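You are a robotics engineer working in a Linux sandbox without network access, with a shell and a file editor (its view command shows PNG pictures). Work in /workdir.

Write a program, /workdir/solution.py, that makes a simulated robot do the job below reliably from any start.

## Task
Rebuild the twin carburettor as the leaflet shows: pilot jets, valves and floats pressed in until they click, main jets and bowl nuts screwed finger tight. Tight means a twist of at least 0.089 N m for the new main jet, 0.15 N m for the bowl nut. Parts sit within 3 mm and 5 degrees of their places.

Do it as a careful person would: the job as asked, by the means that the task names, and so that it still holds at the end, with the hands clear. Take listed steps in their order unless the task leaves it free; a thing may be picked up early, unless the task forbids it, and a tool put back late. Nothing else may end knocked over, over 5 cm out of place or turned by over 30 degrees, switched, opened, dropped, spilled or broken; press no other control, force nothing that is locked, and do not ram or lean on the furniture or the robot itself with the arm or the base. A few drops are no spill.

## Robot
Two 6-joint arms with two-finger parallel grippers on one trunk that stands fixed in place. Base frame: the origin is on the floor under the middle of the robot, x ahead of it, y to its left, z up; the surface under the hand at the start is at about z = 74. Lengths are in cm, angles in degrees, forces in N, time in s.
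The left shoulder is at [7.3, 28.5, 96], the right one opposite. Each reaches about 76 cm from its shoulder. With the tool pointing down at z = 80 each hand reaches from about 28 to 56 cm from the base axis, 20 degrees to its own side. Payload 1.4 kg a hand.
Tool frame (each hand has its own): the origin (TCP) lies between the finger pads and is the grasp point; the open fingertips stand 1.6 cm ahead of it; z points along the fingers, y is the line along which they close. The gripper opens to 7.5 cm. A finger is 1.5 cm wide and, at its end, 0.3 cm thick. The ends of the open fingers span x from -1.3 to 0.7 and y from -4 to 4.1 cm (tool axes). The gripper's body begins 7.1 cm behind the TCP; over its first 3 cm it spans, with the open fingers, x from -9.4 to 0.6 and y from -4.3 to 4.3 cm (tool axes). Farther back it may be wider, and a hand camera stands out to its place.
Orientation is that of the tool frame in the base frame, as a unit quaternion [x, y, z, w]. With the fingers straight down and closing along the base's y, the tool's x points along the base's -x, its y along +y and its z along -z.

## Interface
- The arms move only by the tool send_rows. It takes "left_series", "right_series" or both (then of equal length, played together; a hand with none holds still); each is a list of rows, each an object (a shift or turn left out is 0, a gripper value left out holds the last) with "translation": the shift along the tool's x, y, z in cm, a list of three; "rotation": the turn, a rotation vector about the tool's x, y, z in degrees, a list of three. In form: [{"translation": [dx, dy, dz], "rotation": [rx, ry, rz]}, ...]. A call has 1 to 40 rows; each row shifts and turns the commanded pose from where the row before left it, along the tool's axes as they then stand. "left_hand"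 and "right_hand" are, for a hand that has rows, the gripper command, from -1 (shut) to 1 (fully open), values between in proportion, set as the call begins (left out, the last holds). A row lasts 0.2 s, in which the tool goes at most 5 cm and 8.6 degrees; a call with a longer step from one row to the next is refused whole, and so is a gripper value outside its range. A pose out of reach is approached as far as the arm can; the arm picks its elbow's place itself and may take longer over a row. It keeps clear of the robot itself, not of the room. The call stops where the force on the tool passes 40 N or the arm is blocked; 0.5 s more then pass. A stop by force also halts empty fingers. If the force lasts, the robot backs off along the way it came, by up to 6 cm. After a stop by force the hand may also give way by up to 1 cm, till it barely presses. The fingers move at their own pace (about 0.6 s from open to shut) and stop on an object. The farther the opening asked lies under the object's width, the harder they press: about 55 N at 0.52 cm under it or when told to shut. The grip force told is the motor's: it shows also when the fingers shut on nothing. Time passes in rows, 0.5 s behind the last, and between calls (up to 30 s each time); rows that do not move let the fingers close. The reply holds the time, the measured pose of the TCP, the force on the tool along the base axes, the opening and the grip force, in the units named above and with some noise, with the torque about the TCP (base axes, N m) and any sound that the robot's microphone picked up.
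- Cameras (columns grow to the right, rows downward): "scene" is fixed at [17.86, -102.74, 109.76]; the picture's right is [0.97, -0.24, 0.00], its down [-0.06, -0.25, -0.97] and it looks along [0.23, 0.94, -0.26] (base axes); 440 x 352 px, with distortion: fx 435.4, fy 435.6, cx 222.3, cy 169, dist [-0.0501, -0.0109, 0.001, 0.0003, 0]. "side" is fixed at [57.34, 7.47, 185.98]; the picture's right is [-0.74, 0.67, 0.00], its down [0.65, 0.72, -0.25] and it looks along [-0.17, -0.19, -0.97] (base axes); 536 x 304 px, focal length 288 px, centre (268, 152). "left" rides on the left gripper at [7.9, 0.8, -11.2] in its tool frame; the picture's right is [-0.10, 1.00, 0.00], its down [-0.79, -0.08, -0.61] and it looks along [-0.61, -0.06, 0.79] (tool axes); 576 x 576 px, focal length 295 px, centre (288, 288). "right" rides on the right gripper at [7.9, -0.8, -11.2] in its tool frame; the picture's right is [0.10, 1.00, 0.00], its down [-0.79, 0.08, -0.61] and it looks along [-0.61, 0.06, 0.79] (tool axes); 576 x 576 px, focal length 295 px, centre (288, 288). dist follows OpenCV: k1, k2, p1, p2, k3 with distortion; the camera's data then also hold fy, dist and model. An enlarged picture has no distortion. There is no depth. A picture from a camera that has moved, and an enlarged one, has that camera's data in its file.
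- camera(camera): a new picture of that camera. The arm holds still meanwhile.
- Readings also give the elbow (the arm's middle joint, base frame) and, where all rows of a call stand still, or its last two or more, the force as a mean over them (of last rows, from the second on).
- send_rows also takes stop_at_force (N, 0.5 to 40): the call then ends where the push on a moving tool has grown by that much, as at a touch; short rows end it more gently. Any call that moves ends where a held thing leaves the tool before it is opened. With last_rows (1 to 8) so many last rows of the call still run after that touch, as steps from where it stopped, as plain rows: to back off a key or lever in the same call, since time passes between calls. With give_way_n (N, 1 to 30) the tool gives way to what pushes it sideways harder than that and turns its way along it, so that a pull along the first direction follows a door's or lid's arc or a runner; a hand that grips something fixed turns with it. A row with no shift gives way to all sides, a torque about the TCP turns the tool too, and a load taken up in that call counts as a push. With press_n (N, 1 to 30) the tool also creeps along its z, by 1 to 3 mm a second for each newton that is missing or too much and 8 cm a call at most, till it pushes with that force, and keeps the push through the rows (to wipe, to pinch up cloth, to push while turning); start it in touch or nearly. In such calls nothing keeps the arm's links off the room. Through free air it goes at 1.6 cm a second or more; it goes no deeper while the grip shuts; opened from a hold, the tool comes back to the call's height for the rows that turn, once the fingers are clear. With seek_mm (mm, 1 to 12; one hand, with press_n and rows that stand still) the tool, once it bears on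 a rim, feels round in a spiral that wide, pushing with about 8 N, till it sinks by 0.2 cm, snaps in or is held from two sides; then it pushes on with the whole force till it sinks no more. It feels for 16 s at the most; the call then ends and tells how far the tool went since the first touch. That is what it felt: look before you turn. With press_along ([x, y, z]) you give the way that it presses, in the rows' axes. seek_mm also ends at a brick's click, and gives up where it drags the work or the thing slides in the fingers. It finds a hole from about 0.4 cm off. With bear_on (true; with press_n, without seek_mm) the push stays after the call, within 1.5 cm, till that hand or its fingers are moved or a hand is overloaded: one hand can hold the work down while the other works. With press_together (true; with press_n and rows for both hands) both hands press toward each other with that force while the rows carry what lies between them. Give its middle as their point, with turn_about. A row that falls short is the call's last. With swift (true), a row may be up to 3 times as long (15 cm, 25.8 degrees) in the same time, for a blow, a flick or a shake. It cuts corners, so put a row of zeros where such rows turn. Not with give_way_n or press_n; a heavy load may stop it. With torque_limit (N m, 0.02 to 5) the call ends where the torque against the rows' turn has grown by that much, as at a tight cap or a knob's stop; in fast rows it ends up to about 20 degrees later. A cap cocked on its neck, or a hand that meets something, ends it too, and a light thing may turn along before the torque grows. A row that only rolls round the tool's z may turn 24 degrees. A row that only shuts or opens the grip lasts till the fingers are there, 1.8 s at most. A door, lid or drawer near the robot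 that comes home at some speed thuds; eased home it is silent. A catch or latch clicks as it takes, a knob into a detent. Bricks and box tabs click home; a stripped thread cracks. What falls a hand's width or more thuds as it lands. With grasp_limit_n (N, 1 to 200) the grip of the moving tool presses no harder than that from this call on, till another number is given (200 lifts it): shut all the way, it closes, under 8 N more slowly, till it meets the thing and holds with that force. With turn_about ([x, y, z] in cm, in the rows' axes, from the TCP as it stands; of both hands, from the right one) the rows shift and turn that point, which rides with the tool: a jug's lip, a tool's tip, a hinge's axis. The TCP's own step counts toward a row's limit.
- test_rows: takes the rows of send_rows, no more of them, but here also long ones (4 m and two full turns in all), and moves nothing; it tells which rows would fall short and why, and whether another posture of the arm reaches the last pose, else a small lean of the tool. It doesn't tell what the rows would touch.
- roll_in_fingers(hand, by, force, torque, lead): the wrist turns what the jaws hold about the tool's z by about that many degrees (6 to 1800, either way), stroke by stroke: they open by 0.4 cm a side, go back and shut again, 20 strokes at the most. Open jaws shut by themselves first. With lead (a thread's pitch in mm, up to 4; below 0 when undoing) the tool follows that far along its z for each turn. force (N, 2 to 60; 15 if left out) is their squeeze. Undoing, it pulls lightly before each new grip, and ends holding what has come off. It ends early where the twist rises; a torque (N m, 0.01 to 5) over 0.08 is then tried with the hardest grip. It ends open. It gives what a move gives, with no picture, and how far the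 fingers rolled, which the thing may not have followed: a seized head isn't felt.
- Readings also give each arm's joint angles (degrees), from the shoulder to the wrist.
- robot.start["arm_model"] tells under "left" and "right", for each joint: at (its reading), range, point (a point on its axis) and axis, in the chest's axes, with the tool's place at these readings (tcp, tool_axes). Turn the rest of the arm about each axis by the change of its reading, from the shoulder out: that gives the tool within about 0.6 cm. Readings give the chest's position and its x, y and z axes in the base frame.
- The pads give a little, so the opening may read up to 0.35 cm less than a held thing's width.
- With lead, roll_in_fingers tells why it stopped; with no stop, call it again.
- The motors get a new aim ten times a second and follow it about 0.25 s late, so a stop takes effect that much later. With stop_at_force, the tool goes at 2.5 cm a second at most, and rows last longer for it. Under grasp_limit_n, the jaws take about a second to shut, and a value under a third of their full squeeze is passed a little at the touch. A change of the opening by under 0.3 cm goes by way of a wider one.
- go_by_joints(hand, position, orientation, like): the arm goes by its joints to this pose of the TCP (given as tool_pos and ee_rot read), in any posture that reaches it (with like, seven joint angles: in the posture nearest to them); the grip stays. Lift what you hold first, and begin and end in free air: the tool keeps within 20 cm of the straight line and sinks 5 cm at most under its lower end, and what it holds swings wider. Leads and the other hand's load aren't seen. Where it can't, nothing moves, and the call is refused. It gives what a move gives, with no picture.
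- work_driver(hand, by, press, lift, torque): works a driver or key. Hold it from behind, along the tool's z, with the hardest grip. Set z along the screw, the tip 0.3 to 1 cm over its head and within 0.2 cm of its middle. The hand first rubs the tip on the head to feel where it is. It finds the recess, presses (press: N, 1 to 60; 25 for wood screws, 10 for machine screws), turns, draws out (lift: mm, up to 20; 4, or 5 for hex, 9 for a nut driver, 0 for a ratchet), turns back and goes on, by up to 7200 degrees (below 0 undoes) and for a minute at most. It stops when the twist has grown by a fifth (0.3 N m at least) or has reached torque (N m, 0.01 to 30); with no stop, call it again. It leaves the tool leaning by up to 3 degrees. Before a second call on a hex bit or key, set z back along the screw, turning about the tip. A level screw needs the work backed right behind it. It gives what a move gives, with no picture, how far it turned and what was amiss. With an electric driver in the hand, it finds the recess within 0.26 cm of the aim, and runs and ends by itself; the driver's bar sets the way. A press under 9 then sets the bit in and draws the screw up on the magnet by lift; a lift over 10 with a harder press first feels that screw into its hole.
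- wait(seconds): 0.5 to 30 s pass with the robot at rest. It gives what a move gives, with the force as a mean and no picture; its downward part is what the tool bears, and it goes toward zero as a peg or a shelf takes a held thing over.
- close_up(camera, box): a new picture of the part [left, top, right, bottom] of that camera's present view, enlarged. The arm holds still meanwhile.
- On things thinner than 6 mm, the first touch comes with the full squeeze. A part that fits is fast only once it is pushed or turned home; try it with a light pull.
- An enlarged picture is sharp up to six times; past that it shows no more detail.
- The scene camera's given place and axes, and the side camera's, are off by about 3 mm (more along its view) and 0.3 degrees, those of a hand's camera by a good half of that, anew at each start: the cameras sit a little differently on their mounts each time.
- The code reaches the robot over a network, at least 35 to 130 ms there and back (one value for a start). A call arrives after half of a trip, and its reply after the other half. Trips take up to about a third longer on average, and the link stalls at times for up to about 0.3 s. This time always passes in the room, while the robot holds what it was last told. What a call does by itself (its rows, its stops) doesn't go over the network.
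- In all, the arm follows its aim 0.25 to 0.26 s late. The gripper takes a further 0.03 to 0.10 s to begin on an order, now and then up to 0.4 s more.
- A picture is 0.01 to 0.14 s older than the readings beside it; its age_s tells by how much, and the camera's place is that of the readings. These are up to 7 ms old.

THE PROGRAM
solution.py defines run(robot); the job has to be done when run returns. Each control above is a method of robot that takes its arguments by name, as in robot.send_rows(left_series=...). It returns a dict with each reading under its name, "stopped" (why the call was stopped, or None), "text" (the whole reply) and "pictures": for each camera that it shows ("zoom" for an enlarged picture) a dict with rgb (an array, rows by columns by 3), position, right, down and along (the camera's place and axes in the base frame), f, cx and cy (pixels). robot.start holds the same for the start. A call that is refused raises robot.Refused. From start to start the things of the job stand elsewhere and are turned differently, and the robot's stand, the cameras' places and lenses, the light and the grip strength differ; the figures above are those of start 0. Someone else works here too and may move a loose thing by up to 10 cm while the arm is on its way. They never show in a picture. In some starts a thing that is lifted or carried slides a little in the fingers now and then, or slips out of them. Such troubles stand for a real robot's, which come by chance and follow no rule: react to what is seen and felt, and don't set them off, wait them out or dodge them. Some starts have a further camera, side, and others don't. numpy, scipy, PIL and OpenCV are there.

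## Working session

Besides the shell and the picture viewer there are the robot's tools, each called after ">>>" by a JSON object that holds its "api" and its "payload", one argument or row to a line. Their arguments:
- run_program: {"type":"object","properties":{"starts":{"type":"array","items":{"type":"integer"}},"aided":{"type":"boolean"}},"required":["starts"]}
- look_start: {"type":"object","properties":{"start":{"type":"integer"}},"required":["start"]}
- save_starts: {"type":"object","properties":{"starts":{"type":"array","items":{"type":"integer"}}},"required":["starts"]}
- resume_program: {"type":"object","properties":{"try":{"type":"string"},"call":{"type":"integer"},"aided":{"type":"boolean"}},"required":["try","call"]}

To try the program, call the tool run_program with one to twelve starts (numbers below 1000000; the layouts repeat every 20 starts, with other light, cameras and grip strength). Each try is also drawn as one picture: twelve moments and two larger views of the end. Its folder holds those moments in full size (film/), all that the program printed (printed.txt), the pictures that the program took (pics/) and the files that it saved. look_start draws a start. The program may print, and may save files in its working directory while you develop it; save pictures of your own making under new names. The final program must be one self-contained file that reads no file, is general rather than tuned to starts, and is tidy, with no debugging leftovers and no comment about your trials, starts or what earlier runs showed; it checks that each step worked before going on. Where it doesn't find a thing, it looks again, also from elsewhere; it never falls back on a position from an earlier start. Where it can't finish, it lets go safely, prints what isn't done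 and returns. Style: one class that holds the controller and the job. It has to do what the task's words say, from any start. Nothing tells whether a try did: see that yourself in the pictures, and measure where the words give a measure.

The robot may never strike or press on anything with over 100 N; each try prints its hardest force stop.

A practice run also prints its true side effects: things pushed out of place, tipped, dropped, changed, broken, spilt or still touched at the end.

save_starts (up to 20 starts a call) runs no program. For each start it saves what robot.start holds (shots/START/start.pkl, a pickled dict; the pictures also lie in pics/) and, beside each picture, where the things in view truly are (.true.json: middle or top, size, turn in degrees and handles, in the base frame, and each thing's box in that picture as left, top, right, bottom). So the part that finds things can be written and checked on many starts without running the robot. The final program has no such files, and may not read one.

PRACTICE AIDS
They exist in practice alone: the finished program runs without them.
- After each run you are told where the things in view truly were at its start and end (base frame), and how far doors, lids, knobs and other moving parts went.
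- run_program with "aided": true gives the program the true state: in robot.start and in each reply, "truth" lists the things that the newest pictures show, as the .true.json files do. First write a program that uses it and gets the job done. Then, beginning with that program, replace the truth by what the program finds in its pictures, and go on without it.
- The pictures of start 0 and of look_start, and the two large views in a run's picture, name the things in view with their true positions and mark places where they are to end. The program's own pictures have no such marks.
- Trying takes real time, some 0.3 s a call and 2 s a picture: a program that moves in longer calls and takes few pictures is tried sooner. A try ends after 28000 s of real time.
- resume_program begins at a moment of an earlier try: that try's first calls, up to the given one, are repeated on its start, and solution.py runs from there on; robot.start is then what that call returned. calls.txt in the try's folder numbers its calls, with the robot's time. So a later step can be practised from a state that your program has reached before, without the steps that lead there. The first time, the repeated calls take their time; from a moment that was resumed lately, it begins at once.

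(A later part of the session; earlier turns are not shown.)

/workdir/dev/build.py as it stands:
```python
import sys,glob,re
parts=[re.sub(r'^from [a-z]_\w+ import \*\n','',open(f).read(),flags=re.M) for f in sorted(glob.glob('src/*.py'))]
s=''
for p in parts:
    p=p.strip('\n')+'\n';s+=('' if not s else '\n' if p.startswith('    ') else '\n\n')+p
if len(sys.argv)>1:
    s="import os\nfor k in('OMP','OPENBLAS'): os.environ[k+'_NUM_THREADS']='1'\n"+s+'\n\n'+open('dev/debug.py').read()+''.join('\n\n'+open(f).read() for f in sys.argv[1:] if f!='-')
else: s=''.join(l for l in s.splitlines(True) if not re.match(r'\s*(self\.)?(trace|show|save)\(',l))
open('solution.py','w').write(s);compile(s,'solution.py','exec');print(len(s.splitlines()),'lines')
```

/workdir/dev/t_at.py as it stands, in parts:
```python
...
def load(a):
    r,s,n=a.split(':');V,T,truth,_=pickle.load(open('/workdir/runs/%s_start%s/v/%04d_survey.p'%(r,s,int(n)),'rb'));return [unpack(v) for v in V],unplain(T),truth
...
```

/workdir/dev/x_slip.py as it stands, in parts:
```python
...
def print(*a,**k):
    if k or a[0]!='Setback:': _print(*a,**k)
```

View /workdir/pics/m.jpg

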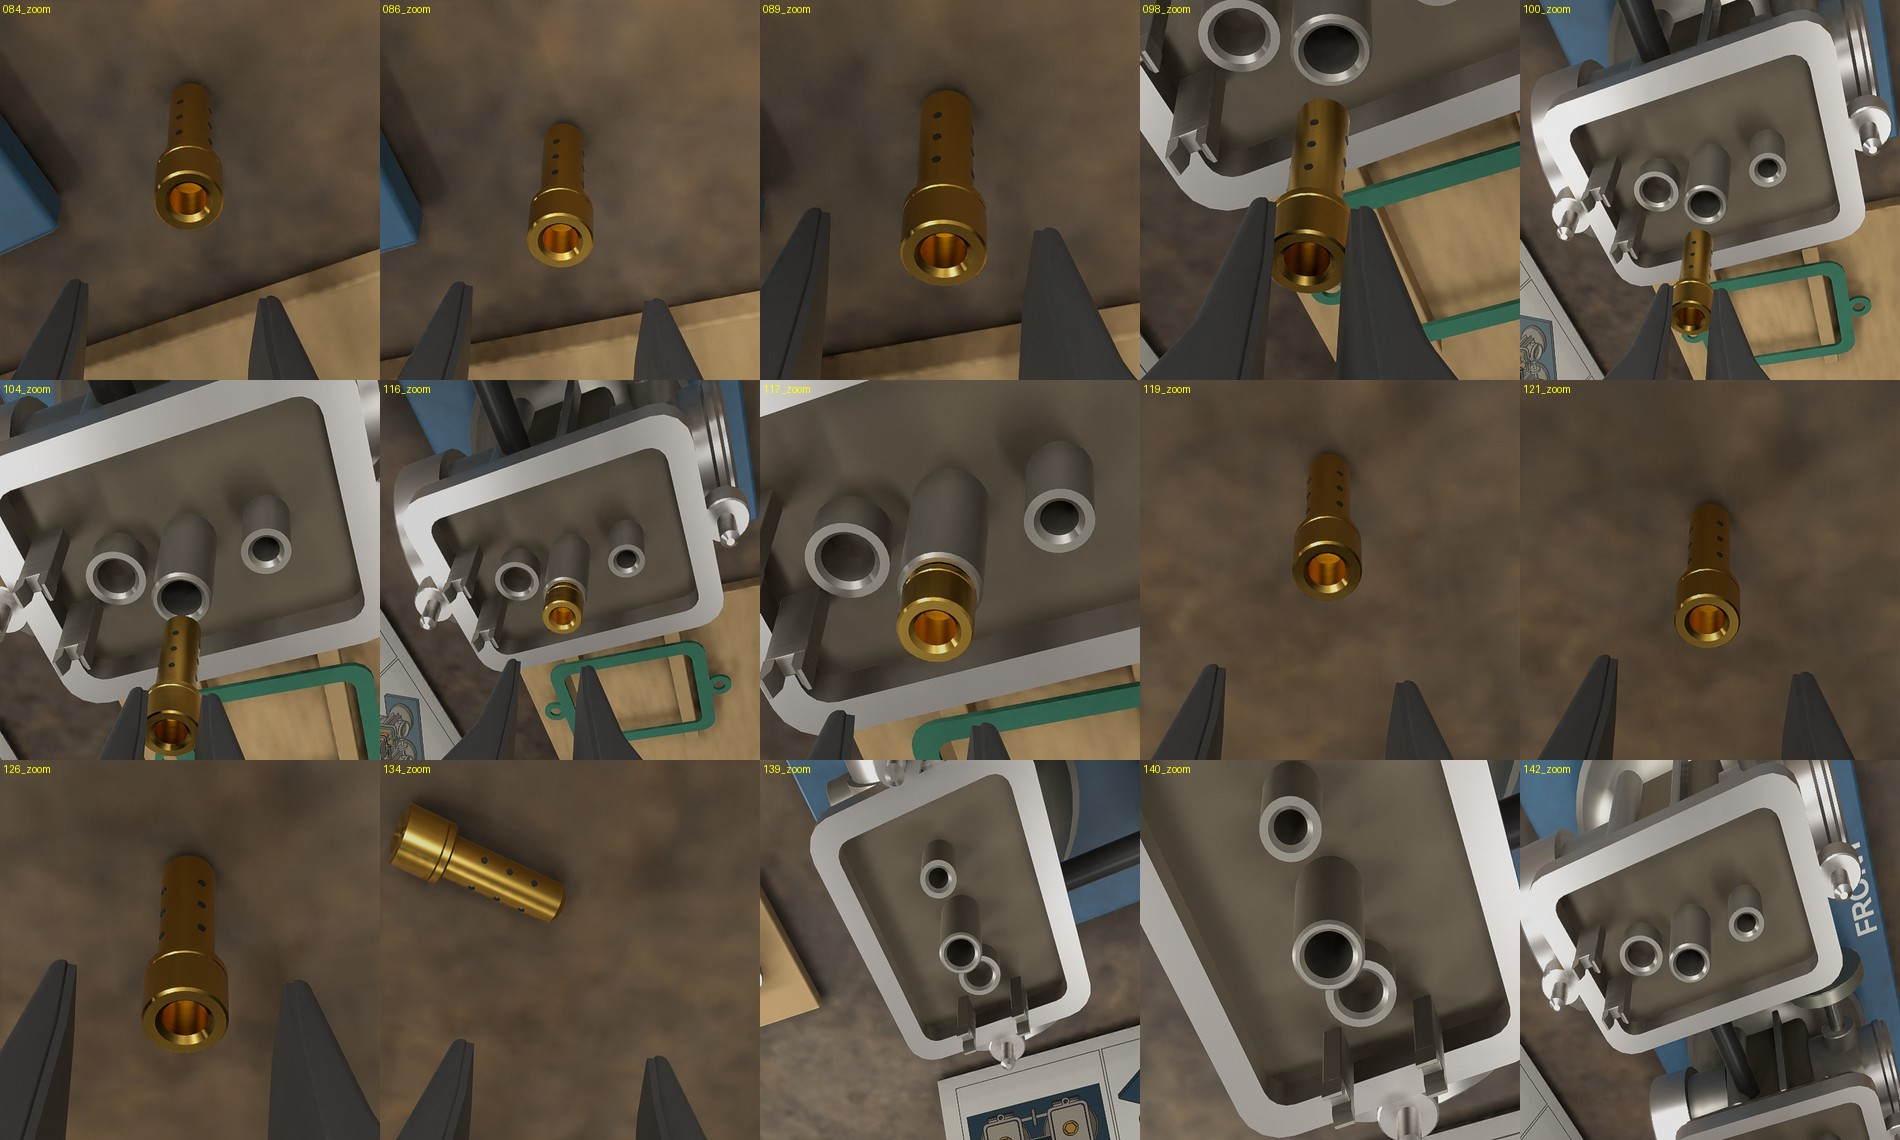

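```bash
cd /workdir; cat dev/x_full.py; cat dev/debug.py | head -90; sed -e 's/MAXFAILS *= *9/MAXFAILS=3/; s/UNTIL *= *3200/UNTIL=700/' dev/x_full.py > dev/x_short.py; python dev/build.py dev/x_short.py; tail -8 solution.py
```

```text
import traceback
RESUME=None;MAXFAILS=9;UNTIL=3200
TESTS={}
class Clumsy(Dev):
    def insert(s,arm,ch):
        if s.test and s.step==(s.test[0],1):
            s.test=None;s.send(arm,[shift(*s.carb.pose[:3,0]*1.7)@arm.tool]);s.send(arm,[],arm.held.width+1,rest=2);s.send(arm,[],0,rest=2);raise RuntimeError('dropped on purpose')
        super().insert(arm,ch)
    def do_step(s,kind,ch,n):
        if s.reading['clock']>UNTIL and n: raise Exception('too late')
        if s.test and s.test[1] and (kind.name,ch)==(s.test[0],1):
            s.step=(kind.name,ch);degs=s.test[1];s.test=None;part=s.loose(kind)[0]
            for deg in degs:
                old=kind.tips;kind.tips=(deg,);P=[p for p in free_poses(kind,s.others(part),True) if p[2,2]<.9];kind.tips=old
                a=rest_station(s.arms.values(),s.others(part),kind,part.pose);c=None
                for p in P: c=best_carry(a,rest_station(s.arms.values(),s.others(part),kind,p),c.cost if c else 150) or c
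                s.show('plan',part,[c]);arm=s.use(c.hand);s.pick(arm,part,c);s.bring(arm,rest_station,c.end.pose);s.put_down(arm,c.end.pose)
            s.lose(part,'overturned on purpose')
        return super().do_step(kind,ch,n)
def run(robot):
    s=Clumsy(Spy(robot,int(RESUME.split('state_')[1][:4]) if RESUME else 0));s.done=[];s.test=TESTS.get(START())
    try:
        if RESUME: s.restore(RESUME)
        s.rebuild()
    except Exception: log('CRASH',traceback.format_exc())
    s.trace('END',len(set(s.done)),'cpu',time.process_time(),'mem',resource.getrusage(0).ru_maxrss//1024)
import pickle,time,sys,resource
cv2.setNumThreads(1)
np.set_printoptions(precision=2,suppress=True,linewidth=200)
def log(*a):
    if 'runs' in os.getcwd():
        with open('log.txt','a') as f: print(*a,file=f)
    else: print(*a)
def pack(v): return {**{k:x for k,x in vars(v).items() if k not in('rgb','cache','screens')},'jpg':cv2.imencode('.jpg',v.rgb[...,::-1],[cv2.IMWRITE_JPEG_QUALITY,96,cv2.IMWRITE_JPEG_SAMPLING_FACTOR,cv2.IMWRITE_JPEG_SAMPLING_FACTOR_444])[1]}
class Spy:
    def __init__(s,r,n=0):
        s.r=r;s.start=r.start;s.Refused=r.Refused;s.n=n;s.truth={};s.now=[];s.take(r.start);s.cmd={};s.fr=[];s.tag=None
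        if n: s.start={**s.wait(seconds=.5),'pictures':pickle.load(open('/workdir/shots/0/start.pkl','rb'))['pictures']}
    def take(s,o):
        if o.get('truth'): s.now=o['truth']
        for t in o.get('truth') or []: s.truth[t['name'],tuple(np.round(t['centre']))]=t
    def __getattr__(s,name):
        def f(**k):
            o=getattr(s.r,name)(**k);s.n+=1;s.take(o)
            for h in HANDS:
                if h+'_tool_pos' not in o: continue
                rd=lambda o:np.r_[np.c_[Rotation.from_quat(o[h+'_ee_rot']).as_matrix(),o[h+'_tool_pos']],[[0,0,0,1]]]
                c=s.cmd.get(h,rd(s.start))
                for row in k.get(h+'_series',[]): c=nudged(c,row['translation']+row['rotation'])
                s.cmd[h]=rd(o) if o.get('stopped') and h+'_series' in k else c
                if h+'_series' in k: s.fr.append((s.n,h,np.degrees(backward(h,s.cmd[h])),np.degrees(backward(h,rd(o))),len(k[h+'_series']),o[h+'_contact_force'],getattr(s,'tag',None)))
            extra=[l for l in o['text'].split('\n') if not l.startswith(('left','right','chest','clock','taken','head'))]
            extra=[l for l in extra if not l.startswith(('stopped','stops so'))]
            if os.path.exists('/workdir/STOP') or os.path.exists('STOP'): raise Exception('STOP')
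            if (extra and name not in('close_up','camera')) or o.get('stopped'): log('   #',s.n,name,o.get('stopped'),extra)
            return o
        return f
NAMES={'emulsion tube':TUBE,'new pilot jet':PILOT,'float valve':VALVE,'new main jet':MAIN,'carburettor float':FLOAT,'bowl gasket':GASKET,'carburettor bowl':BOWL,'bowl nut':NUT,'twin carburettor':CARB}
def from_truth(truth):
    T=[Record(kind=STAND,pose=np.eye(4),chamber=None)]
    for t in truth:
        k=NAMES.get(t['name'])
        if k:
            T.append(Record(kind=k,pose=shift(*t['centre'][:2],t['foot_top_z'][0])@turn('z',t['yaw'])@shift(0,-k.middle[1]),chamber=None))
            if k is GASKET and t['centre'][2]<78: T.append(Record(kind=TRAY,pose=T[-1].pose@shift(-5,-5.8,-1.8),chamber=None))
    return T
def overlay(v,items,size=400,crop=1.0):
    P=[outline(s,p,v,v.screens,most=500).pixels for s,p in items];A=np.vstack(P+[np.zeros((0,2))])
    lo,w=np.zeros(2),v.rgb.shape[1]
    if crop and len(A)>3: w=min(w,max(np.ptp(A,axis=0))*1.3*crop);lo=np.clip((A.min(0)+A.max(0))/2-w/2,0,v.rgb.shape[1]-w)
    k=size/w;im=cv2.warpAffine(v.rgb,np.array([[k,0,-k*lo[0]],[0,k,-k*lo[1]]]),(size,size),flags=cv2.INTER_CUBIC)
    for pts,c in zip(P,[(255,0,0),(0,255,0),(0,128,255)]*9):
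        for p in (pts-lo)*k: cv2.circle(im,(int(round(p[0]*8)),int(round(p[1]*8))),4,c,-1,cv2.LINE_AA,3)
    return np.ascontiguousarray(im[::-1,::-1])
KINDS={k.name:k for k in LEAFLET_ORDER+(CARB,TRAY,LEAFLET,STAND)}
lean=lambda t:math.degrees(math.atan2(-t[2,0],-t[2,2]))
def plain(things): return [{**vars(t),'kind':t.kind.name} for t in things]
def unplain(L): return [Record(**{'propped':False,**t,'kind':KINDS[t['kind']]}) for t in L]
class Dev(Rebuilder):
    def trace(s,*a): log('%d t%.0f'%(s.robot.n,s.reading['clock']),*[round(float(x),2) if isinstance(x,float) else x for x in a])
    def show(s,tag,*a):
        os.makedirs('v',exist_ok=True);n='v/%04d_%s'%(s.robot.n,tag)
        if tag=='plan':
            return s.trace('PLAN',middle_of(a[0]).round(1),'up %.2f'%a[0].pose[2,2],*['[%s %.0f/%.2f>%.0f/%.2f c%.0f @%s]'%(k.hand[0],lean(k.take.tool),k.take.room,lean(k.leave.tool),k.leave.room,k.cost,k.end.pose[:3,3].round(1)) for k in a[1]])
        if tag=='survey':
            if s.carb: pickle.dump(([pack(v) for v in a[0]],plain(s.things),list(s.robot.truth.values()),getattr(s,'drops',[])),open(n+'.p','wb'))
            return
        if tag=='inspect':
            pickle.dump(([pack(v) for v in a[0]],a[1],plain(s.things),s.robot.now),open(n+'.p','wb'))
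            return s.trace('INSPECT',a[1].round(1),len(a[0]),*['%s %.2f %s %s;'%(t.kind.name,t.proof,middle_of(t).round(1),t.pose[:3,2].round(1)) for t in sorted(a[2],key=lambda t:-t.proof)[:3]])
        v,shape,before,f=a
        if v is None: return s.trace(tag,'NO VIEW')
        c=shift(*shape.points.mean(0));s.trace(tag,(f.pose@c-before@c)[:3,3],offset(before,f.pose)[3:].round(1),'share %.2f len %.1f'%(f.share,f.length))
        cv2.imwrite(n+'.jpg',overlay(v,[(shape,f.pose)])[...,::-1]);pickle.dump((pack(v),before,f.pose,plain(s.things),s.step),open(n+'.p','wb'))
    def rel(s,arm,seat):
        P=arm.tool@arm.held.grip;h=heading(arm.tool[:3,1])-90;R=s.reading
        return '%s h %.2f tilt %.1f F %s Tz %s op %.2f'%(turn('z',-h)[:2,:3]@(P-seat)[:3,3],s.height_over(arm,seat),angle(P[:3,2],seat[:3,2]),R.get(arm.hand+'_mean force',R[arm.hand+'_contact_force']),R[arm.hand+'_ft_torque'][2],arm.opening)
    def attempt(s,step,*a):
        ok=super().attempt(step,*a)
        if not ok:
            os.makedirs('v',exist_ok=True);arm=min(s.arms.values(),key=lambda a:a.tool[2,3]);log('   at',arm.hand,apply(arm.tool,PAD).round(1),'lean %.0f'%lean(arm.tool),np.degrees(arm.joints).round(),'op',arm.opening)
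            cv2.imwrite('v/%04d_fail.jpg'%s.robot.n,np.asarray(s.robot.camera(camera=arm.hand)['pictures'][arm.hand]['rgb'],np.uint8)[::-1,::-1,::-1])
        s.fails=getattr(s,'fails',0)+(not ok)
        if s.fails>=MAXFAILS: raise Exception('too many setbacks')
        return ok
    def survey(s,x):
        s.robot.truth={};return super().survey(x)
    def do_step(s,kind,ch,n):
        return super().do_step(kind,ch,n)
    def save(s,name,ch=None):
        if ch is not None:
            s.done.append(s.step);s.trace('DONE',name.name,ch,'cpu %.0f'%time.process_time(),[(t['centre'],t['tilt']) for t in s.robot.now if NAMES.get(t['name']) is name]);name=name.name.replace(' ','')+str(ch)
        pickle.dump(dict(arms={h:vars(a) for h,a in s.arms.items()},things=plain(s.things),done=s.done),open('state_%04d_%s.p'%(s.robot.n,name),'wb'))
    def restore(s,f):
        d=pickle.load(open(f,'rb'));s.things=unplain(d['things']);s.carb=[t for t in s.things if t.kind is CARB][0];s.done=d['done']
        for t in s.things: t.done=getattr(t,'done',(t.kind.name,t.chamber) in s.done)
2567 lines
        return super().do_step(kind,ch,n)
def run(robot):
    s=Clumsy(Spy(robot,int(RESUME.split('state_')[1][:4]) if RESUME else 0));s.done=[];s.test=TESTS.get(START())
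    try:
        if RESUME: s.restore(RESUME)
        s.rebuild()
    except Exception: log('CRASH',traceback.format_exc())
    s.trace('END',len(set(s.done)),'cpu',time.process_time(),'mem',resource.getrusage(0).ru_maxrss//1024)
```

>>> {"api": "run_program", "payload": {
  "starts": [218],
  "aided": true
}}

```text
start 218: the program ran to its end; ended at 537 s after 205 calls; force stops 0; side effects: none; picture: runs/044_start218/film.png
truly, at the start (base frame, cm): twin carburettor middle [42.6, -10.9, 80.2], turned -87.0 degrees; emulsion tube middle [26.7, -7.9, 75.6], turned -46.0 degrees; bowl gasket middle [43.3, 8.5, 75.9], turned -91.0 degrees; carburettor bowl middle [46.8, 20.2, 76.5], turned -58.0 degrees; emulsion tube middle [32.8, -0.8, 75.6], turned 93.0 degrees; bowl gasket middle [42.8, -41.0, 75.9], turned -90.0 degrees; carburettor bowl middle [42.8, -31.0, 76.5], turned -90.0 degrees; new main jet middle [27.8, 15.9, 77.5], turned -91.0 degrees; new pilot jet middle [32.0, 12.6, 75.9], turned 166.0 degrees; float valve middle [35.0, 15.3, 75.7], turned 62.0 degrees; carburettor float middle [33.5, 32.5, 75.2], turned -99.0 degrees; bowl nut middle [22.1, 21.6, 75.9], turned -139.0 degrees; new main jet middle [27.2, -33.8, 77.5], turned -90.0 degrees; new pilot jet middle [27.4, -24.5, 75.1], turned -34.0 degrees; float valve middle [23.6, -44.9, 74.9], turned -5.0 degrees; carburettor float middle [24.7, -17.0, 75.2], turned 130.0 degrees
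truly, at the end (base frame, cm): twin carburettor middle [42.6, -10.9, 80.2], turned -87.0 degrees; emulsion tube middle [26.7, -7.9, 75.6], turned -46.0 degrees; bowl gasket middle [43.3, 8.5, 75.9], turned -91.0 degrees; carburettor bowl middle [46.8, 20.2, 76.5], turned -58.0 degrees; emulsion tube middle [28.4, 7.5, 77.9], turned -171.0 degrees; bowl gasket middle [42.8, -41.0, 75.9], turned -90.0 degrees; carburettor bowl middle [42.8, -31.0, 76.5], turned -90.0 degrees; new main jet middle [27.8, 15.9, 77.5], turned -91.0 degrees; new pilot jet middle [32.0, 12.6, 75.9], turned 166.0 degrees; float valve middle [35.0, 15.4, 75.7], turned 62.0 degrees; carburettor float middle [33.5, 32.5, 75.2], turned -99.0 degrees; bowl nut middle [22.1, 21.6, 75.9], turned -139.0 degrees; new pilot jet middle [27.4, -24.5, 75.1], turned -34.0 degrees; carburettor float middle [24.7, -17.0, 75.2], turned 130.0 degrees; bowl nut middle [36.2, -51.3, 75.9], turned 145.0 degrees; carburettor parts board middle [37.5, 13.6, 75.7], turned -91.0 degrees
Setback: the fingers missed the emulsion tube
Setback: the fingers missed the emulsion tube
Setback: the fingers missed the emulsion tube
```

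```bash
cd /workdir; cp final_043.py solution.py; cut -c1-220 runs/044_start218/log.txt | head -120; ls -la --time-style=full-iso runs/044_start218 runs/044_start218/v | cut -c30-120 | head -60; sed -n 90,140p dev/debug.py
```

```text
0 t0 ===== emulsion tube 0 0
54 t98 FOUND ['main jet'] [[26.1, -33.9, 78.0], [36.3, -10.8, 75.4], [49.8, 35.4, 74.6], [47.1, -1.2, 75.4], [36.0, -21.0, 75.4], [52.5, 36.0, 74.6], [35.7, -17.7, 75.8], [59.7, 20.1, 74.6]]
58 t134 INSPECT [ 26.1 -33.9  78. ] 2 main jet 0.57 [ 25.6 -33.5  77.6] [-0.  0.  1.]; main jet 0.57 [ 25.6 -33.5  77.6] [-0.  0.  1.]; main jet 0.41 [ 26.1 -34.2  77.2] [-0.5  0.9  0.1];
58 t134 PLAN [31.7 -1.  75.6] up 1.00 [r 10/0.88>10/0.10 c4 @[41.3 -5.5 84.2]]
60 t161 locate [-0.3  -0.69  0.18] [ 0.2 -0.1  0. ] share 0.73 len 21.6
60 t161 PLAN [31.4 -1.7 75.7] up 1.00 [r 10/0.97>10/0.10 c4 @[41.3 -5.5 84.2]]
62 t170 locate [0.01 0.03 0.07] [ 0.2  0.1 -0. ] share 0.71 len 21.4
64 t172 settled 2 [ 0.05 -0.05  0.  ]
65 t173 settled 1 [0.07 0.01 0.04]
66 t173 locate [-0.17  0.02 -0.06] [-0.1  0.  -0. ] share 0.73 len 21.3
70 t176 settled 4 [ 0.04 -0.03 -0.03]
71 t177 settled 0 [-0.01 -0.01 -0.07]
72 t178 shut 0.0 0.2 [0.02 0.   2.82]
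73 t179 SETBACK the fingers missed the emulsion tube
   at right [31.3 -1.5 77.1] lean 11 [ 48.  36.  11.  31.   6. -19.] op 1.61
76 t183 ===== emulsion tube 0 1
76 t183 PLAN [31.2 -1.6 75.8] up 1.00 [r 10/1.02>10/0.10 c4 @[41.3 -5.5 84.2]]
78 t192 locate [ 0.25  0.08 -0.01] [-0.1  0.1 -0. ] share 0.73 len 21.7
80 t194 settled 2 [ 0.03 -0.04  0.06]
82 t196 settled 2 [0.   0.08 0.1 ]
83 t196 locate [ 0.05 -0.07  0.02] [-0.1 -0.1  0. ] share 0.70 len 21.3
85 t197 settled 2 [0.03 0.04 0.01]
87 t199 settled 1 [ 0.04  0.08 -0.05]
88 t200 shut 0.0 27.8 [-0.08 -0.    2.8 ]
89 t201 SETBACK the fingers missed the emulsion tube
   at right [31.5 -1.5 77. ] lean 10 [ 48.  36.  10.  34.   9. -39.] op 1.61
92 t205 ===== emulsion tube 0 2
147 t302 FOUND ['float valve', 'emulsion tube'] [[30.9, 1.8, 74.6], [36.0, -11.4, 75.8], [36.3, -10.2, 75.4], [22.8, -44.7, 75.4], [50.1, 35.1, 74.6], [52.5, 36.0, 74.6], [34.8, -2.4, 75.4], [36.0, -20.4, 75.4]]
151 t341 INSPECT [30.9  1.8 74.6] 2 emulsion tube 0.65 [31.1  1.7 74.5] [0.5 0.9 0.1]; emulsion tube 0.64 [31.1  1.6 74.4] [0.5 0.9 0.1]; emulsion tube 0.64 [31.1  1.7 74.4] [0.5 0.9 0.1];
156 t369 INSPECT [ 36.  -11.4  75.8] 2 float valve 0.25 [ 35.4 -11.8  75.1] [ 0.1 -0.8 -0.5]; float valve 0.21 [ 35.7 -11.5  75.7] [-0.2  0.9 -0.3]; float valve 0.21 [ 35.3 -10.9  75.3] [ 0.1  0.8 -0.6];
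160 t389 INSPECT [ 36.3 -10.2  75.4] 2 float valve 0.28 [ 35.4 -11.7  75. ] [ 0.2 -0.8 -0.6]; float valve 0.21 [ 35.5 -11.4  75.9] [ 0.2 -1.   0. ]; float valve 0.20 [ 35.7 -11.6  75.5] [ 0.4 -0.9  0. ];
164 t412 INSPECT [ 22.8 -44.7  75.4] 2 float valve 0.71 [ 22.1 -44.8  75. ] [-0.  0.  1.]; float valve 0.71 [ 22.1 -44.8  75. ] [-0.  0.  1.]; float valve 0.66 [ 22.3 -44.8  74.8] [-0.  0.  1.];
164 t412 PLAN [31.1  1.7 74.5] up 0.07 [l 31/-0.08>-55/-0.10 c28 @[41.2 -5.5 84.1]]
167 t450 locate [ 0.14 -0.05 -0.05] [ 0.1 -0.1  0. ] share 0.50 len 12.2
168 t450 board [ 0.03 -0.46 -0.12] [-0.   0.   0.5] share 0.57 len 48.6
168 t450 PLAN [31.3  1.7 74.5] up 0.07 [l 46/0.11>-40/0.13 c19 @[26.7  8.7 77.4]] [r 10/1.50>10/0.10 c4 @[41.2 -5.5 84.1]]
170 t482 locate [-0.04 -0.04 -0.04] [ 0.3 -0.   0. ] share 0.48 len 10.8
171 t482 board [0.42 0.23 0.2 ] [-0.1 -0.  -0.5] share 0.76 len 42.6
172 t483 settled 1 [ 0.03 -0.06  0.02]
173 t484 settled 1 [ 0.07 -0.02  0.09]
174 t484 locate [ 0.12  0.22 -0.1 ] [ 2.8 -1.   0. ] share 0.56 len 6.8
175 t485 settled 1 [-0.05  0.02 -0.04]
176 t486 settled 0 [-0.06  0.04 -0.08]
177 t487 shut 0.59 53.3 [0.31 0.   0.42]
178 t488 bring 12.63 -0.07 [-65.  56.  -4.  71.  24.  33.]
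180 t494 held [-0.02 -0.06 -0.1 ] [ 0.2 -0.2 -0. ] share 0.64 len 17.0
180 t494 bring 11.98 -0.08 [-65.  56.  -5.  71.  24.  33.]
181 t496 settled 1 [ 0.01  0.12 -0.14]
182 t498 lower 0 [0.19 0.16] h 0.34 tilt 0.3 F [0.0, -0.6, 0.7] Tz 0.02 op 0.59
183 t499 lower 0 [-0.48 -0.1 ] h 0.36 tilt 1.7 F [-0.5, -1.0, 0.6] Tz -0.02 op 0.59
184 t502 lower 1.7 [-0.44 -0.09] h 0.33 tilt 1.5 F [0.3, -2.4, 3.4] Tz 0.05 op 0.59
187 t506 rose [ 0.05 -0.12  2.78] 1.5
188 t506 locate [-0.01 -0.08 -0.18] [ 0.  -1.6 -0. ] share 0.70 len 18.0
188 t506 PLAN [26.8  9.  79.2] up 1.00 [r 10/1.50>10/0.10 c4 @[41.2 -5.5 84.1]]
191 t526 locate [-0.57 -0.13 -0.11] [0.5 0.4 0. ] share 0.80 len 21.6
194 t529 settled 3 [0.08 0.02 0.21]
195 t530 settled 1 [ 0.06 -0.04 -0.07]
196 t530 locate [-0.17 -0.01  0.  ] [-0.  0. -0.] share 0.77 len 21.4
199 t532 settled 3 [-0.04  0.03  0.05]
202 t535 settled 2 [ 0.14 -0.02  0.01]
203 t536 shut 0.0 43.6 [-0.13  0.    2.74]
204 t537 SETBACK the fingers missed the emulsion tube
   at right [25.9  8.9 80.2] lean 10 [ 60.  44. -11.  48.  -5.  48.] op 1.61
CRASH Traceback (most recent call last):
  File "solution.py", line 2565, in run
    s.rebuild()
    ~~~~~~~~~^^
  File "solution.py", line 2434, in rebuild
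    if hopeless or not (self.attempt(self.do_step, kind, chamber, attempt) or self.free_hands()):
                        ~~~~~~~~~~~~^^^^^^^^^^^^^^^^^^^^^^^^^^^^^^^^^^^^^^
  File "solution.py", line 2523, in attempt
    if s.fails>=MAXFAILS: raise Exception('too many setbacks')
                          ^^^^^^^^^^^^^^^^^^^^^^^^^^^^^^^^^^^^
Exception: too many setbacks

205 t537 END 0 cpu 262.18 mem 339


 4096 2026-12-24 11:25:48.406806653 +0000 .
 4096 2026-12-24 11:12:27.806772885 +0000 ..
 4248 1970-01-01 00:00:00.000000000 +0000 calls.txt
 4096 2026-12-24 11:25:48.310806649 +0000 film
36345 1970-01-01 00:00:00.000000000 +0000 film.png
 5166 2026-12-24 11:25:24.664960170 +0000 log.txt
12288 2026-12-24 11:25:24.640774883 +0000 pics
  138 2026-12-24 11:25:23.943041724 +0000 printed.txt
39515 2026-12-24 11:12:27.824772711 +0000 solution.py
 6600 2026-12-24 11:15:40.157817419 +0000 state_0058_search.p
 6925 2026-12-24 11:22:13.580158846 +0000 state_0164_search.p
 4096 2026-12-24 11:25:24.654805651 +0000 v



096 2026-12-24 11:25:24.654805651 +0000 .
096 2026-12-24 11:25:48.406806653 +0000 ..
532 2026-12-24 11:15:40.108795544 +0000 0058_inspect.p
716 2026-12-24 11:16:16.990782551 +0000 0060_locate.jpg
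994 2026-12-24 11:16:16.999066960 +0000 0060_locate.p
516 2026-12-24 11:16:31.001182595 +0000 0062_locate.jpg
669 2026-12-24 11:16:31.004289417 +0000 0062_locate.p
813 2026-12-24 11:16:34.553158105 +0000 0066_locate.jpg
600 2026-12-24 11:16:34.556718048 +0000 0066_locate.p
422 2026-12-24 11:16:41.582298233 +0000 0073_fail.jpg
163 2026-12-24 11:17:00.459723515 +0000 0078_locate.jpg
910 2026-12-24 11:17:00.463877368 +0000 0078_locate.p
692 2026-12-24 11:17:05.433636073 +0000 0083_locate.jpg
096 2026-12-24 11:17:05.437077845 +0000 0083_locate.p
318 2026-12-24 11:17:13.038784915 +0000 0089_fail.jpg
467 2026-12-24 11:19:03.571851972 +0000 0147_survey.p
189 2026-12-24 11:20:48.302617681 +0000 0151_inspect.p
531 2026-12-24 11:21:24.084724404 +0000 0156_inspect.p
048 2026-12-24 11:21:50.983080263 +0000 0160_inspect.p
023 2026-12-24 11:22:13.557740150 +0000 0164_inspect.p
605 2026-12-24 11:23:08.278021599 +0000 0167_locate.jpg
676 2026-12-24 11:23:08.283640913 +0000 0167_locate.p
328 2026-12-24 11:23:09.573028265 +0000 0168_board.jpg
256 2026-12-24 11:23:09.585506624 +0000 0168_board.p
424 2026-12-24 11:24:10.374204074 +0000 0170_locate.jpg
641 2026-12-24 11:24:10.377895566 +0000 0170_locate.p
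767 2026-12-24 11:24:11.557192240 +0000 0171_board.jpg
651 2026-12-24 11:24:11.560840122 +0000 0171_board.p
366 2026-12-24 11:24:14.787541150 +0000 0174_locate.jpg
175 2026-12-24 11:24:14.792943874 +0000 0174_locate.p
463 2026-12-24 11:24:26.589297342 +0000 0180_held.jpg
581 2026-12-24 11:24:26.594040655 +0000 0180_held.p
049 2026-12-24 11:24:47.917968787 +0000 0188_locate.jpg
695 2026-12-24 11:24:47.922607080 +0000 0188_locate.p
673 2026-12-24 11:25:12.190364088 +0000 0191_locate.jpg
397 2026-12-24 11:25:12.195436062 +0000 0191_locate.p
357 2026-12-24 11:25:15.986519163 +0000 0196_locate.jpg
022 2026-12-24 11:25:15.991483997 +0000 0196_locate.p
111 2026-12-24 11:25:24.660314417 +0000 0204_fail.jpg
        for t in s.things: t.done=getattr(t,'done',(t.kind.name,t.chamber) in s.done)
        for h,a in d['arms'].items(): s.arms[h]=Record(**{'lag':np.zeros(6),'mishaps':[],**a})
        s.note(s.reading)
def yaw_of(T): return heading(T[:3,1])-90
def START(): return int(os.getcwd().split('start')[-1].split('_')[0])
```

```bash
cd /workdir; top -bn1 | head -15; cat > /tmp/a.py <<'E'
exec(open('/workdir/dev/off.py').read())
for f in sorted(glob.glob('runs/04[24]_start*/state_00*_search.p')):
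    d=pickle.load(open(f,'rb'))
    for h,a in d['arms'].items(): print(f[5:17],h[0],(a['mount']-a['given_mount'])[:3,3],a['trim'])
E
time python /tmp/a.py; rm -f pics/m.jpg; python dev/mont.py pics/m.jpg 4 480 0 runs/044_start218/v/{0066_locate,0073_fail,0083_locate,0089_fail,0174_locate,0180_held,0196_locate,0204_fail}.jpg; grep -n "def fingertips" -A14 src/*.py; grep -n "def fit(" -A45 src/c_vision.py
```

```text
top - 11:26:05 up 21:17,  0 users,  load average: 0.11, 0.32, 0.41
Tasks: 80 total, 1 running, 79 sleep, 0 d-sleep, 0 stopped, 0 zombie
%Cpu(s):  0.0 us,  0.0 sy,  0.0 ni, 97.6 id,  0.0 wa,  0.0 hi,  0.0 si,  2.4 st 
MiB Mem :   3984.7 total,   3396.0 free,    423.2 used,    461.4 buff/cache     
MiB Swap:      0.0 total,      0.0 free,      0.0 used.   3561.6 avail Mem 

  PID USER      PR  NI    VIRT    RES    SHR S  %CPU  %MEM     TIME+ COMMAND
    1 root      10 -10   68756  16004  10076 S   0.0   0.4   6:49.76 process_a+
    2 root      20   0       0      0      0 S   0.0   0.0   0:00.02 kthreadd
    3 root      20   0       0      0      0 S   0.0   0.0   0:00.00 pool_work+
    4 root       0 -20       0      0      0 I   0.0   0.0   0:00.00 kworker/R+
    5 root       0 -20       0      0      0 I   0.0   0.0   0:00.00 kworker/R+
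    6 root       0 -20       0      0      0 I   0.0   0.0   0:00.00 kworker/R+
    7 root       0 -20       0      0      0 I   0.0   0.0   0:00.00 kworker/R+
    8 root       0 -20       0      0      0 I   0.0   0.0   0:00.00 kworker/R+
042_start200 l [-0.07 -0.14  0.19] [-0.22 -0.45 -0.65 -1.    1.45  5.42  0.04 -0.38 -0.22 -0.06 -0.32 -0.    0.04 -0.03  0.  ]
042_start200 r [0.09 0.08 0.08] [ 1.22 -0.5   0.17 -2.21 -3.23  0.16 -0.04  0.38  0.09 -0.08 -0.5   0.   -0.08 -0.11 -0.04]
042_start201 l [ 0.16  0.12 -0.19] [-0.52  0.45 -1.33  2.09 -0.36 -0.43 -0.04  0.01 -0.42  0.05 -0.69 -0.    0.11  0.05  0.13]
042_start201 r [ 0.34  0.08 -0.37] [-0.53 -0.22 -1.53  4.04 -0.15  0.56  0.04 -0.01 -0.85 -0.14 -0.22 -0.   -0.08  0.09  0.11]
042_start202 l [-0.2   0.04  0.14] [-1.53  0.11 -0.02 -3.93 -0.63 -3.52 -0.15  0.36  0.18 -0.07 -0.93 -0.   -0.02  0.01  0.1 ]
042_start202 r [0.14 0.12 0.15] [-2.35 -0.32 -0.02  0.81  2.01  0.23  0.15 -0.36 -0.09  0.02 -0.5  -0.   -0.01 -0.17  0.15]
042_start203 l [-0.16  0.25  0.04] [-0.32  0.45 -0.85 -0.75 -0.1   1.5  -0.02 -0.07 -0.29 -0.14 -1.06 -0.   -0.02  0.04  0.11]
042_start203 r [-0.35  0.14  0.21] [-0.22  0.66 -0.43  0.02 -1.08  2.41  0.02  0.07 -0.13 -0.08 -1.26 -0.    0.04  0.07  0.1 ]
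042_start204 l [-0.19 -0.15  0.31] [-1.71  0.   -0.56 -1.04  2.32  2.34 -0.11 -0.29 -0.29  0.03 -0.78 -0.   -0.12 -0.01 -0.05]
042_start204 r [-0.09  0.01  0.23] [-1.14  0.08 -0.6   1.72  0.6  -3.98  0.11  0.29 -0.34 -0.11 -0.68 -0.    0.05  0.16 -0.14]
042_start205 l [-0.16  0.2   0.21] [ 0.59  0.15 -0.85 -1.54 -1.18  2.57  0.05  0.05  0.01  0.12 -0.56  0.    0.04 -0.13  0.07]
042_start205 r [ 0.23 -0.08 -0.12] [ 0.56 -0.12 -0.13 -3.04 -1.03  2.98 -0.05 -0.05 -0.07  0.06 -0.73  0.   -0.16 -0.14  0.31]
042_start206 l [ 0.33  0.11 -0.21] [-0.46  0.37 -0.64 -1.41  1.44 -1.58 -0.03 -0.11 -0.1   0.17 -1.01 -0.    0.07 -0.07  0.1 ]
042_start206 r [-0.1   0.15  0.25] [-0.34  0.71 -0.45 -0.96  0.39  0.71  0.03  0.11 -0.23  0.02 -1.4  -0.   -0.16 -0.04  0.03]
042_start207 l [-0.27 -0.13  0.25] [-0.08  0.03 -0.39  0.96  0.16 -1.4  -0.02  0.34 -0.23  0.13 -0.84 -0.    0.02 -0.01  0.03]
042_start207 r [-0.13 -0.01  0.05] [-0.55 -0.33  0.05  1.07  1.64  4.77  0.02 -0.34  0.03 -0.07 -0.49 -0.    0.01  0.06 -0.03]
042_start208 l [0.11 0.12 0.09] [-0.88  0.04  0.74 -4.21 -2.08  4.   -0.12  0.29  0.47  0.17 -0.94 -0.   -0.04 -0.09  0.19]
042_start208 r [ 0.24  0.05 -0.08] [-2.22  0.3  -0.1   0.67  2.91  0.95  0.12 -0.29 -0.08 -0.21 -0.9  -0.    0.01  0.03 -0.18]
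042_start209 l [ 0.   -0.   -0.13] [-1.42 -0.5  -0.21 -4.43  0.25 -2.57 -0.13  0.08  0.04  0.02 -0.3  -0.   -0.03 -0.05 -0.09]
042_start209 r [-0.06 -0.1  -0.06] [-2.07  0.01 -0.2   0.07  1.67  0.84  0.13 -0.08 -0.12 -0.13 -0.69 -0.    0.09  0.13 -0.03]
044_start218 l [-0.23  0.18  0.15] [ 0.45  0.55 -1.51  4.36 -0.52  0.73  0.06 -0.11 -0.63  0.37 -1.03  0.    0.24  0.03  0.13]
044_start218 r [-0.    0.03 -0.31] [ 0.97 -1.02  2.27 -0.52 -0.97 -1.55 -0.06  0.11 -0.19 -0.36 -0.61  0.   -0.39  0.1   0.19]
src/d_things.py:105:def fingertips(opening):
src/d_things.py-106-    shape = make_shape(finger_pieces(opening, ((-2, -3.85, 0.7, 0.2, 0.94), (-0.42, -2.22, 0.7, 0.02, 0.51),
src/d_things.py-107-                                               (1.4, -0.45, 0.7, -0.01, 0.19), (1.6, -0.1, 0.55, 0.03, 0.19))), 0.04)
src/d_things.py-108-    tip = shape.points[:, 2] > -0.3
src/d_things.py-109-    shape.points, shape.tangents, shape.faces = shape.points[tip], shape.tangents[tip], shape.faces[tip]
src/d_things.py-110-    return contour_of(shape)
src/d_things.py-111-
src/d_things.py-112-
src/d_things.py-113-Hold = collections.namedtuple("Hold", "point width turn", defaults=[np.eye(4)])
src/d_things.py-114-
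src/d_things.py-115-
src/d_things.py-116-def girths(*places):
src/d_things.py-117-    """Holds across the axis of a turned part, from their heights and widths."""
src/d_things.py-118-    return [Hold((0, 0, z), width) for z, width in places]
src/d_things.py-119-
49:def fit(shape, pose, views, spread, reaches, screens=(), prior=None, slack=0.0):
50-    """Moves the pose until the shape's edges lie on the pictures' edges.
51-
52-    spread: how far (cm, degrees, own axes) it may be from prior. reaches: how far (cm) to look, round by round.
53-    slack: how far (cm) each view's own aim may be off. Gives the pose, the share of the outline that lies on
54-    edges, the outline's length and the pose's uncertainty.
55-    """
56-    prior = pose if prior is None else prior
57-    stiffness = 1 / np.square(np.r_[spread, np.full(2 * len(views), slack)] + 1e-4)
58-    aims = np.zeros(2 * len(views))
59-    result = Record(pose=pose, share=0.0, length=0.0, sigma=np.array(spread, float))
60-    for reach in reaches:
61-        terms = []
62-        for i, view in enumerate(views):
63-            seen = outline(shape, pose, view, [*screens, *view.screens])
64-            if len(seen.points) < 8:
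65-                continue
66-            to_camera = inverse(view.pose) @ pose
67-            local = apply(to_camera, seen.points)
68-            zoom = view.f / np.median(local[:, 2])
69-            pull = np.column_stack([seen.normals, -np.sum(seen.normals * local[:, :2], axis=1) / local[:, 2]])
70-            pull = (pull * view.f / local[:, 2:]) @ to_camera[:3, :3]
71-            rates = np.zeros((len(pull), len(stiffness)))
72-            rates[:, :3], rates[:, 3:6] = pull, np.radians(np.cross(seen.points, pull))
73-            rates[:, 6 + 2 * i:8 + 2 * i] = seen.normals * zoom
74-            seen.pixels += aims[2 * i:2 * i + 2] * zoom
75-            width = max(2.5, reach * zoom)
76-            terms.append((rates, *edges_across(view, seen, width), width, seen.length))
77-        if not terms:
78-            return result
79-        state, step = np.r_[offset(prior, pose), aims], np.zeros(len(stiffness))
80-        for narrow in (0.6, 0.5, 0.4, 0.3, 0.3):
81-            matrix, vector, on_edges = np.diag(stiffness), -stiffness * state, 0.0
82-            for rates, offsets, strengths, width, span in terms:
83-                sigma = max(1.0, narrow * width)
84-                weights = strengths * np.exp(-0.5 * ((offsets - (rates @ step)[:, None]) / sigma) ** 2)
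85-                best = np.arange(len(weights)), weights.argmax(1)
86-                weighted = rates.T * weights[best] * min(1.0, 60 / len(rates)) / sigma ** 2
87-                matrix, vector = matrix + weighted @ rates, vector + weighted @ offsets[best]
88-                on_edges += span * weights[best].mean()
89-            step = np.linalg.solve(matrix, vector)
90-        pose, aims = nudged(pose, step[:6]), aims + step[6:]
91-        total = sum(term[4] for term in terms)
92-        result = Record(pose=pose, share=on_edges / total, length=total / len(terms),
93-                        sigma=np.sqrt(np.diag(np.linalg.inv(matrix)))[:6])
94-    return result
real	0m0.722s
user	0m0.544s
sys	0m0.097s
```

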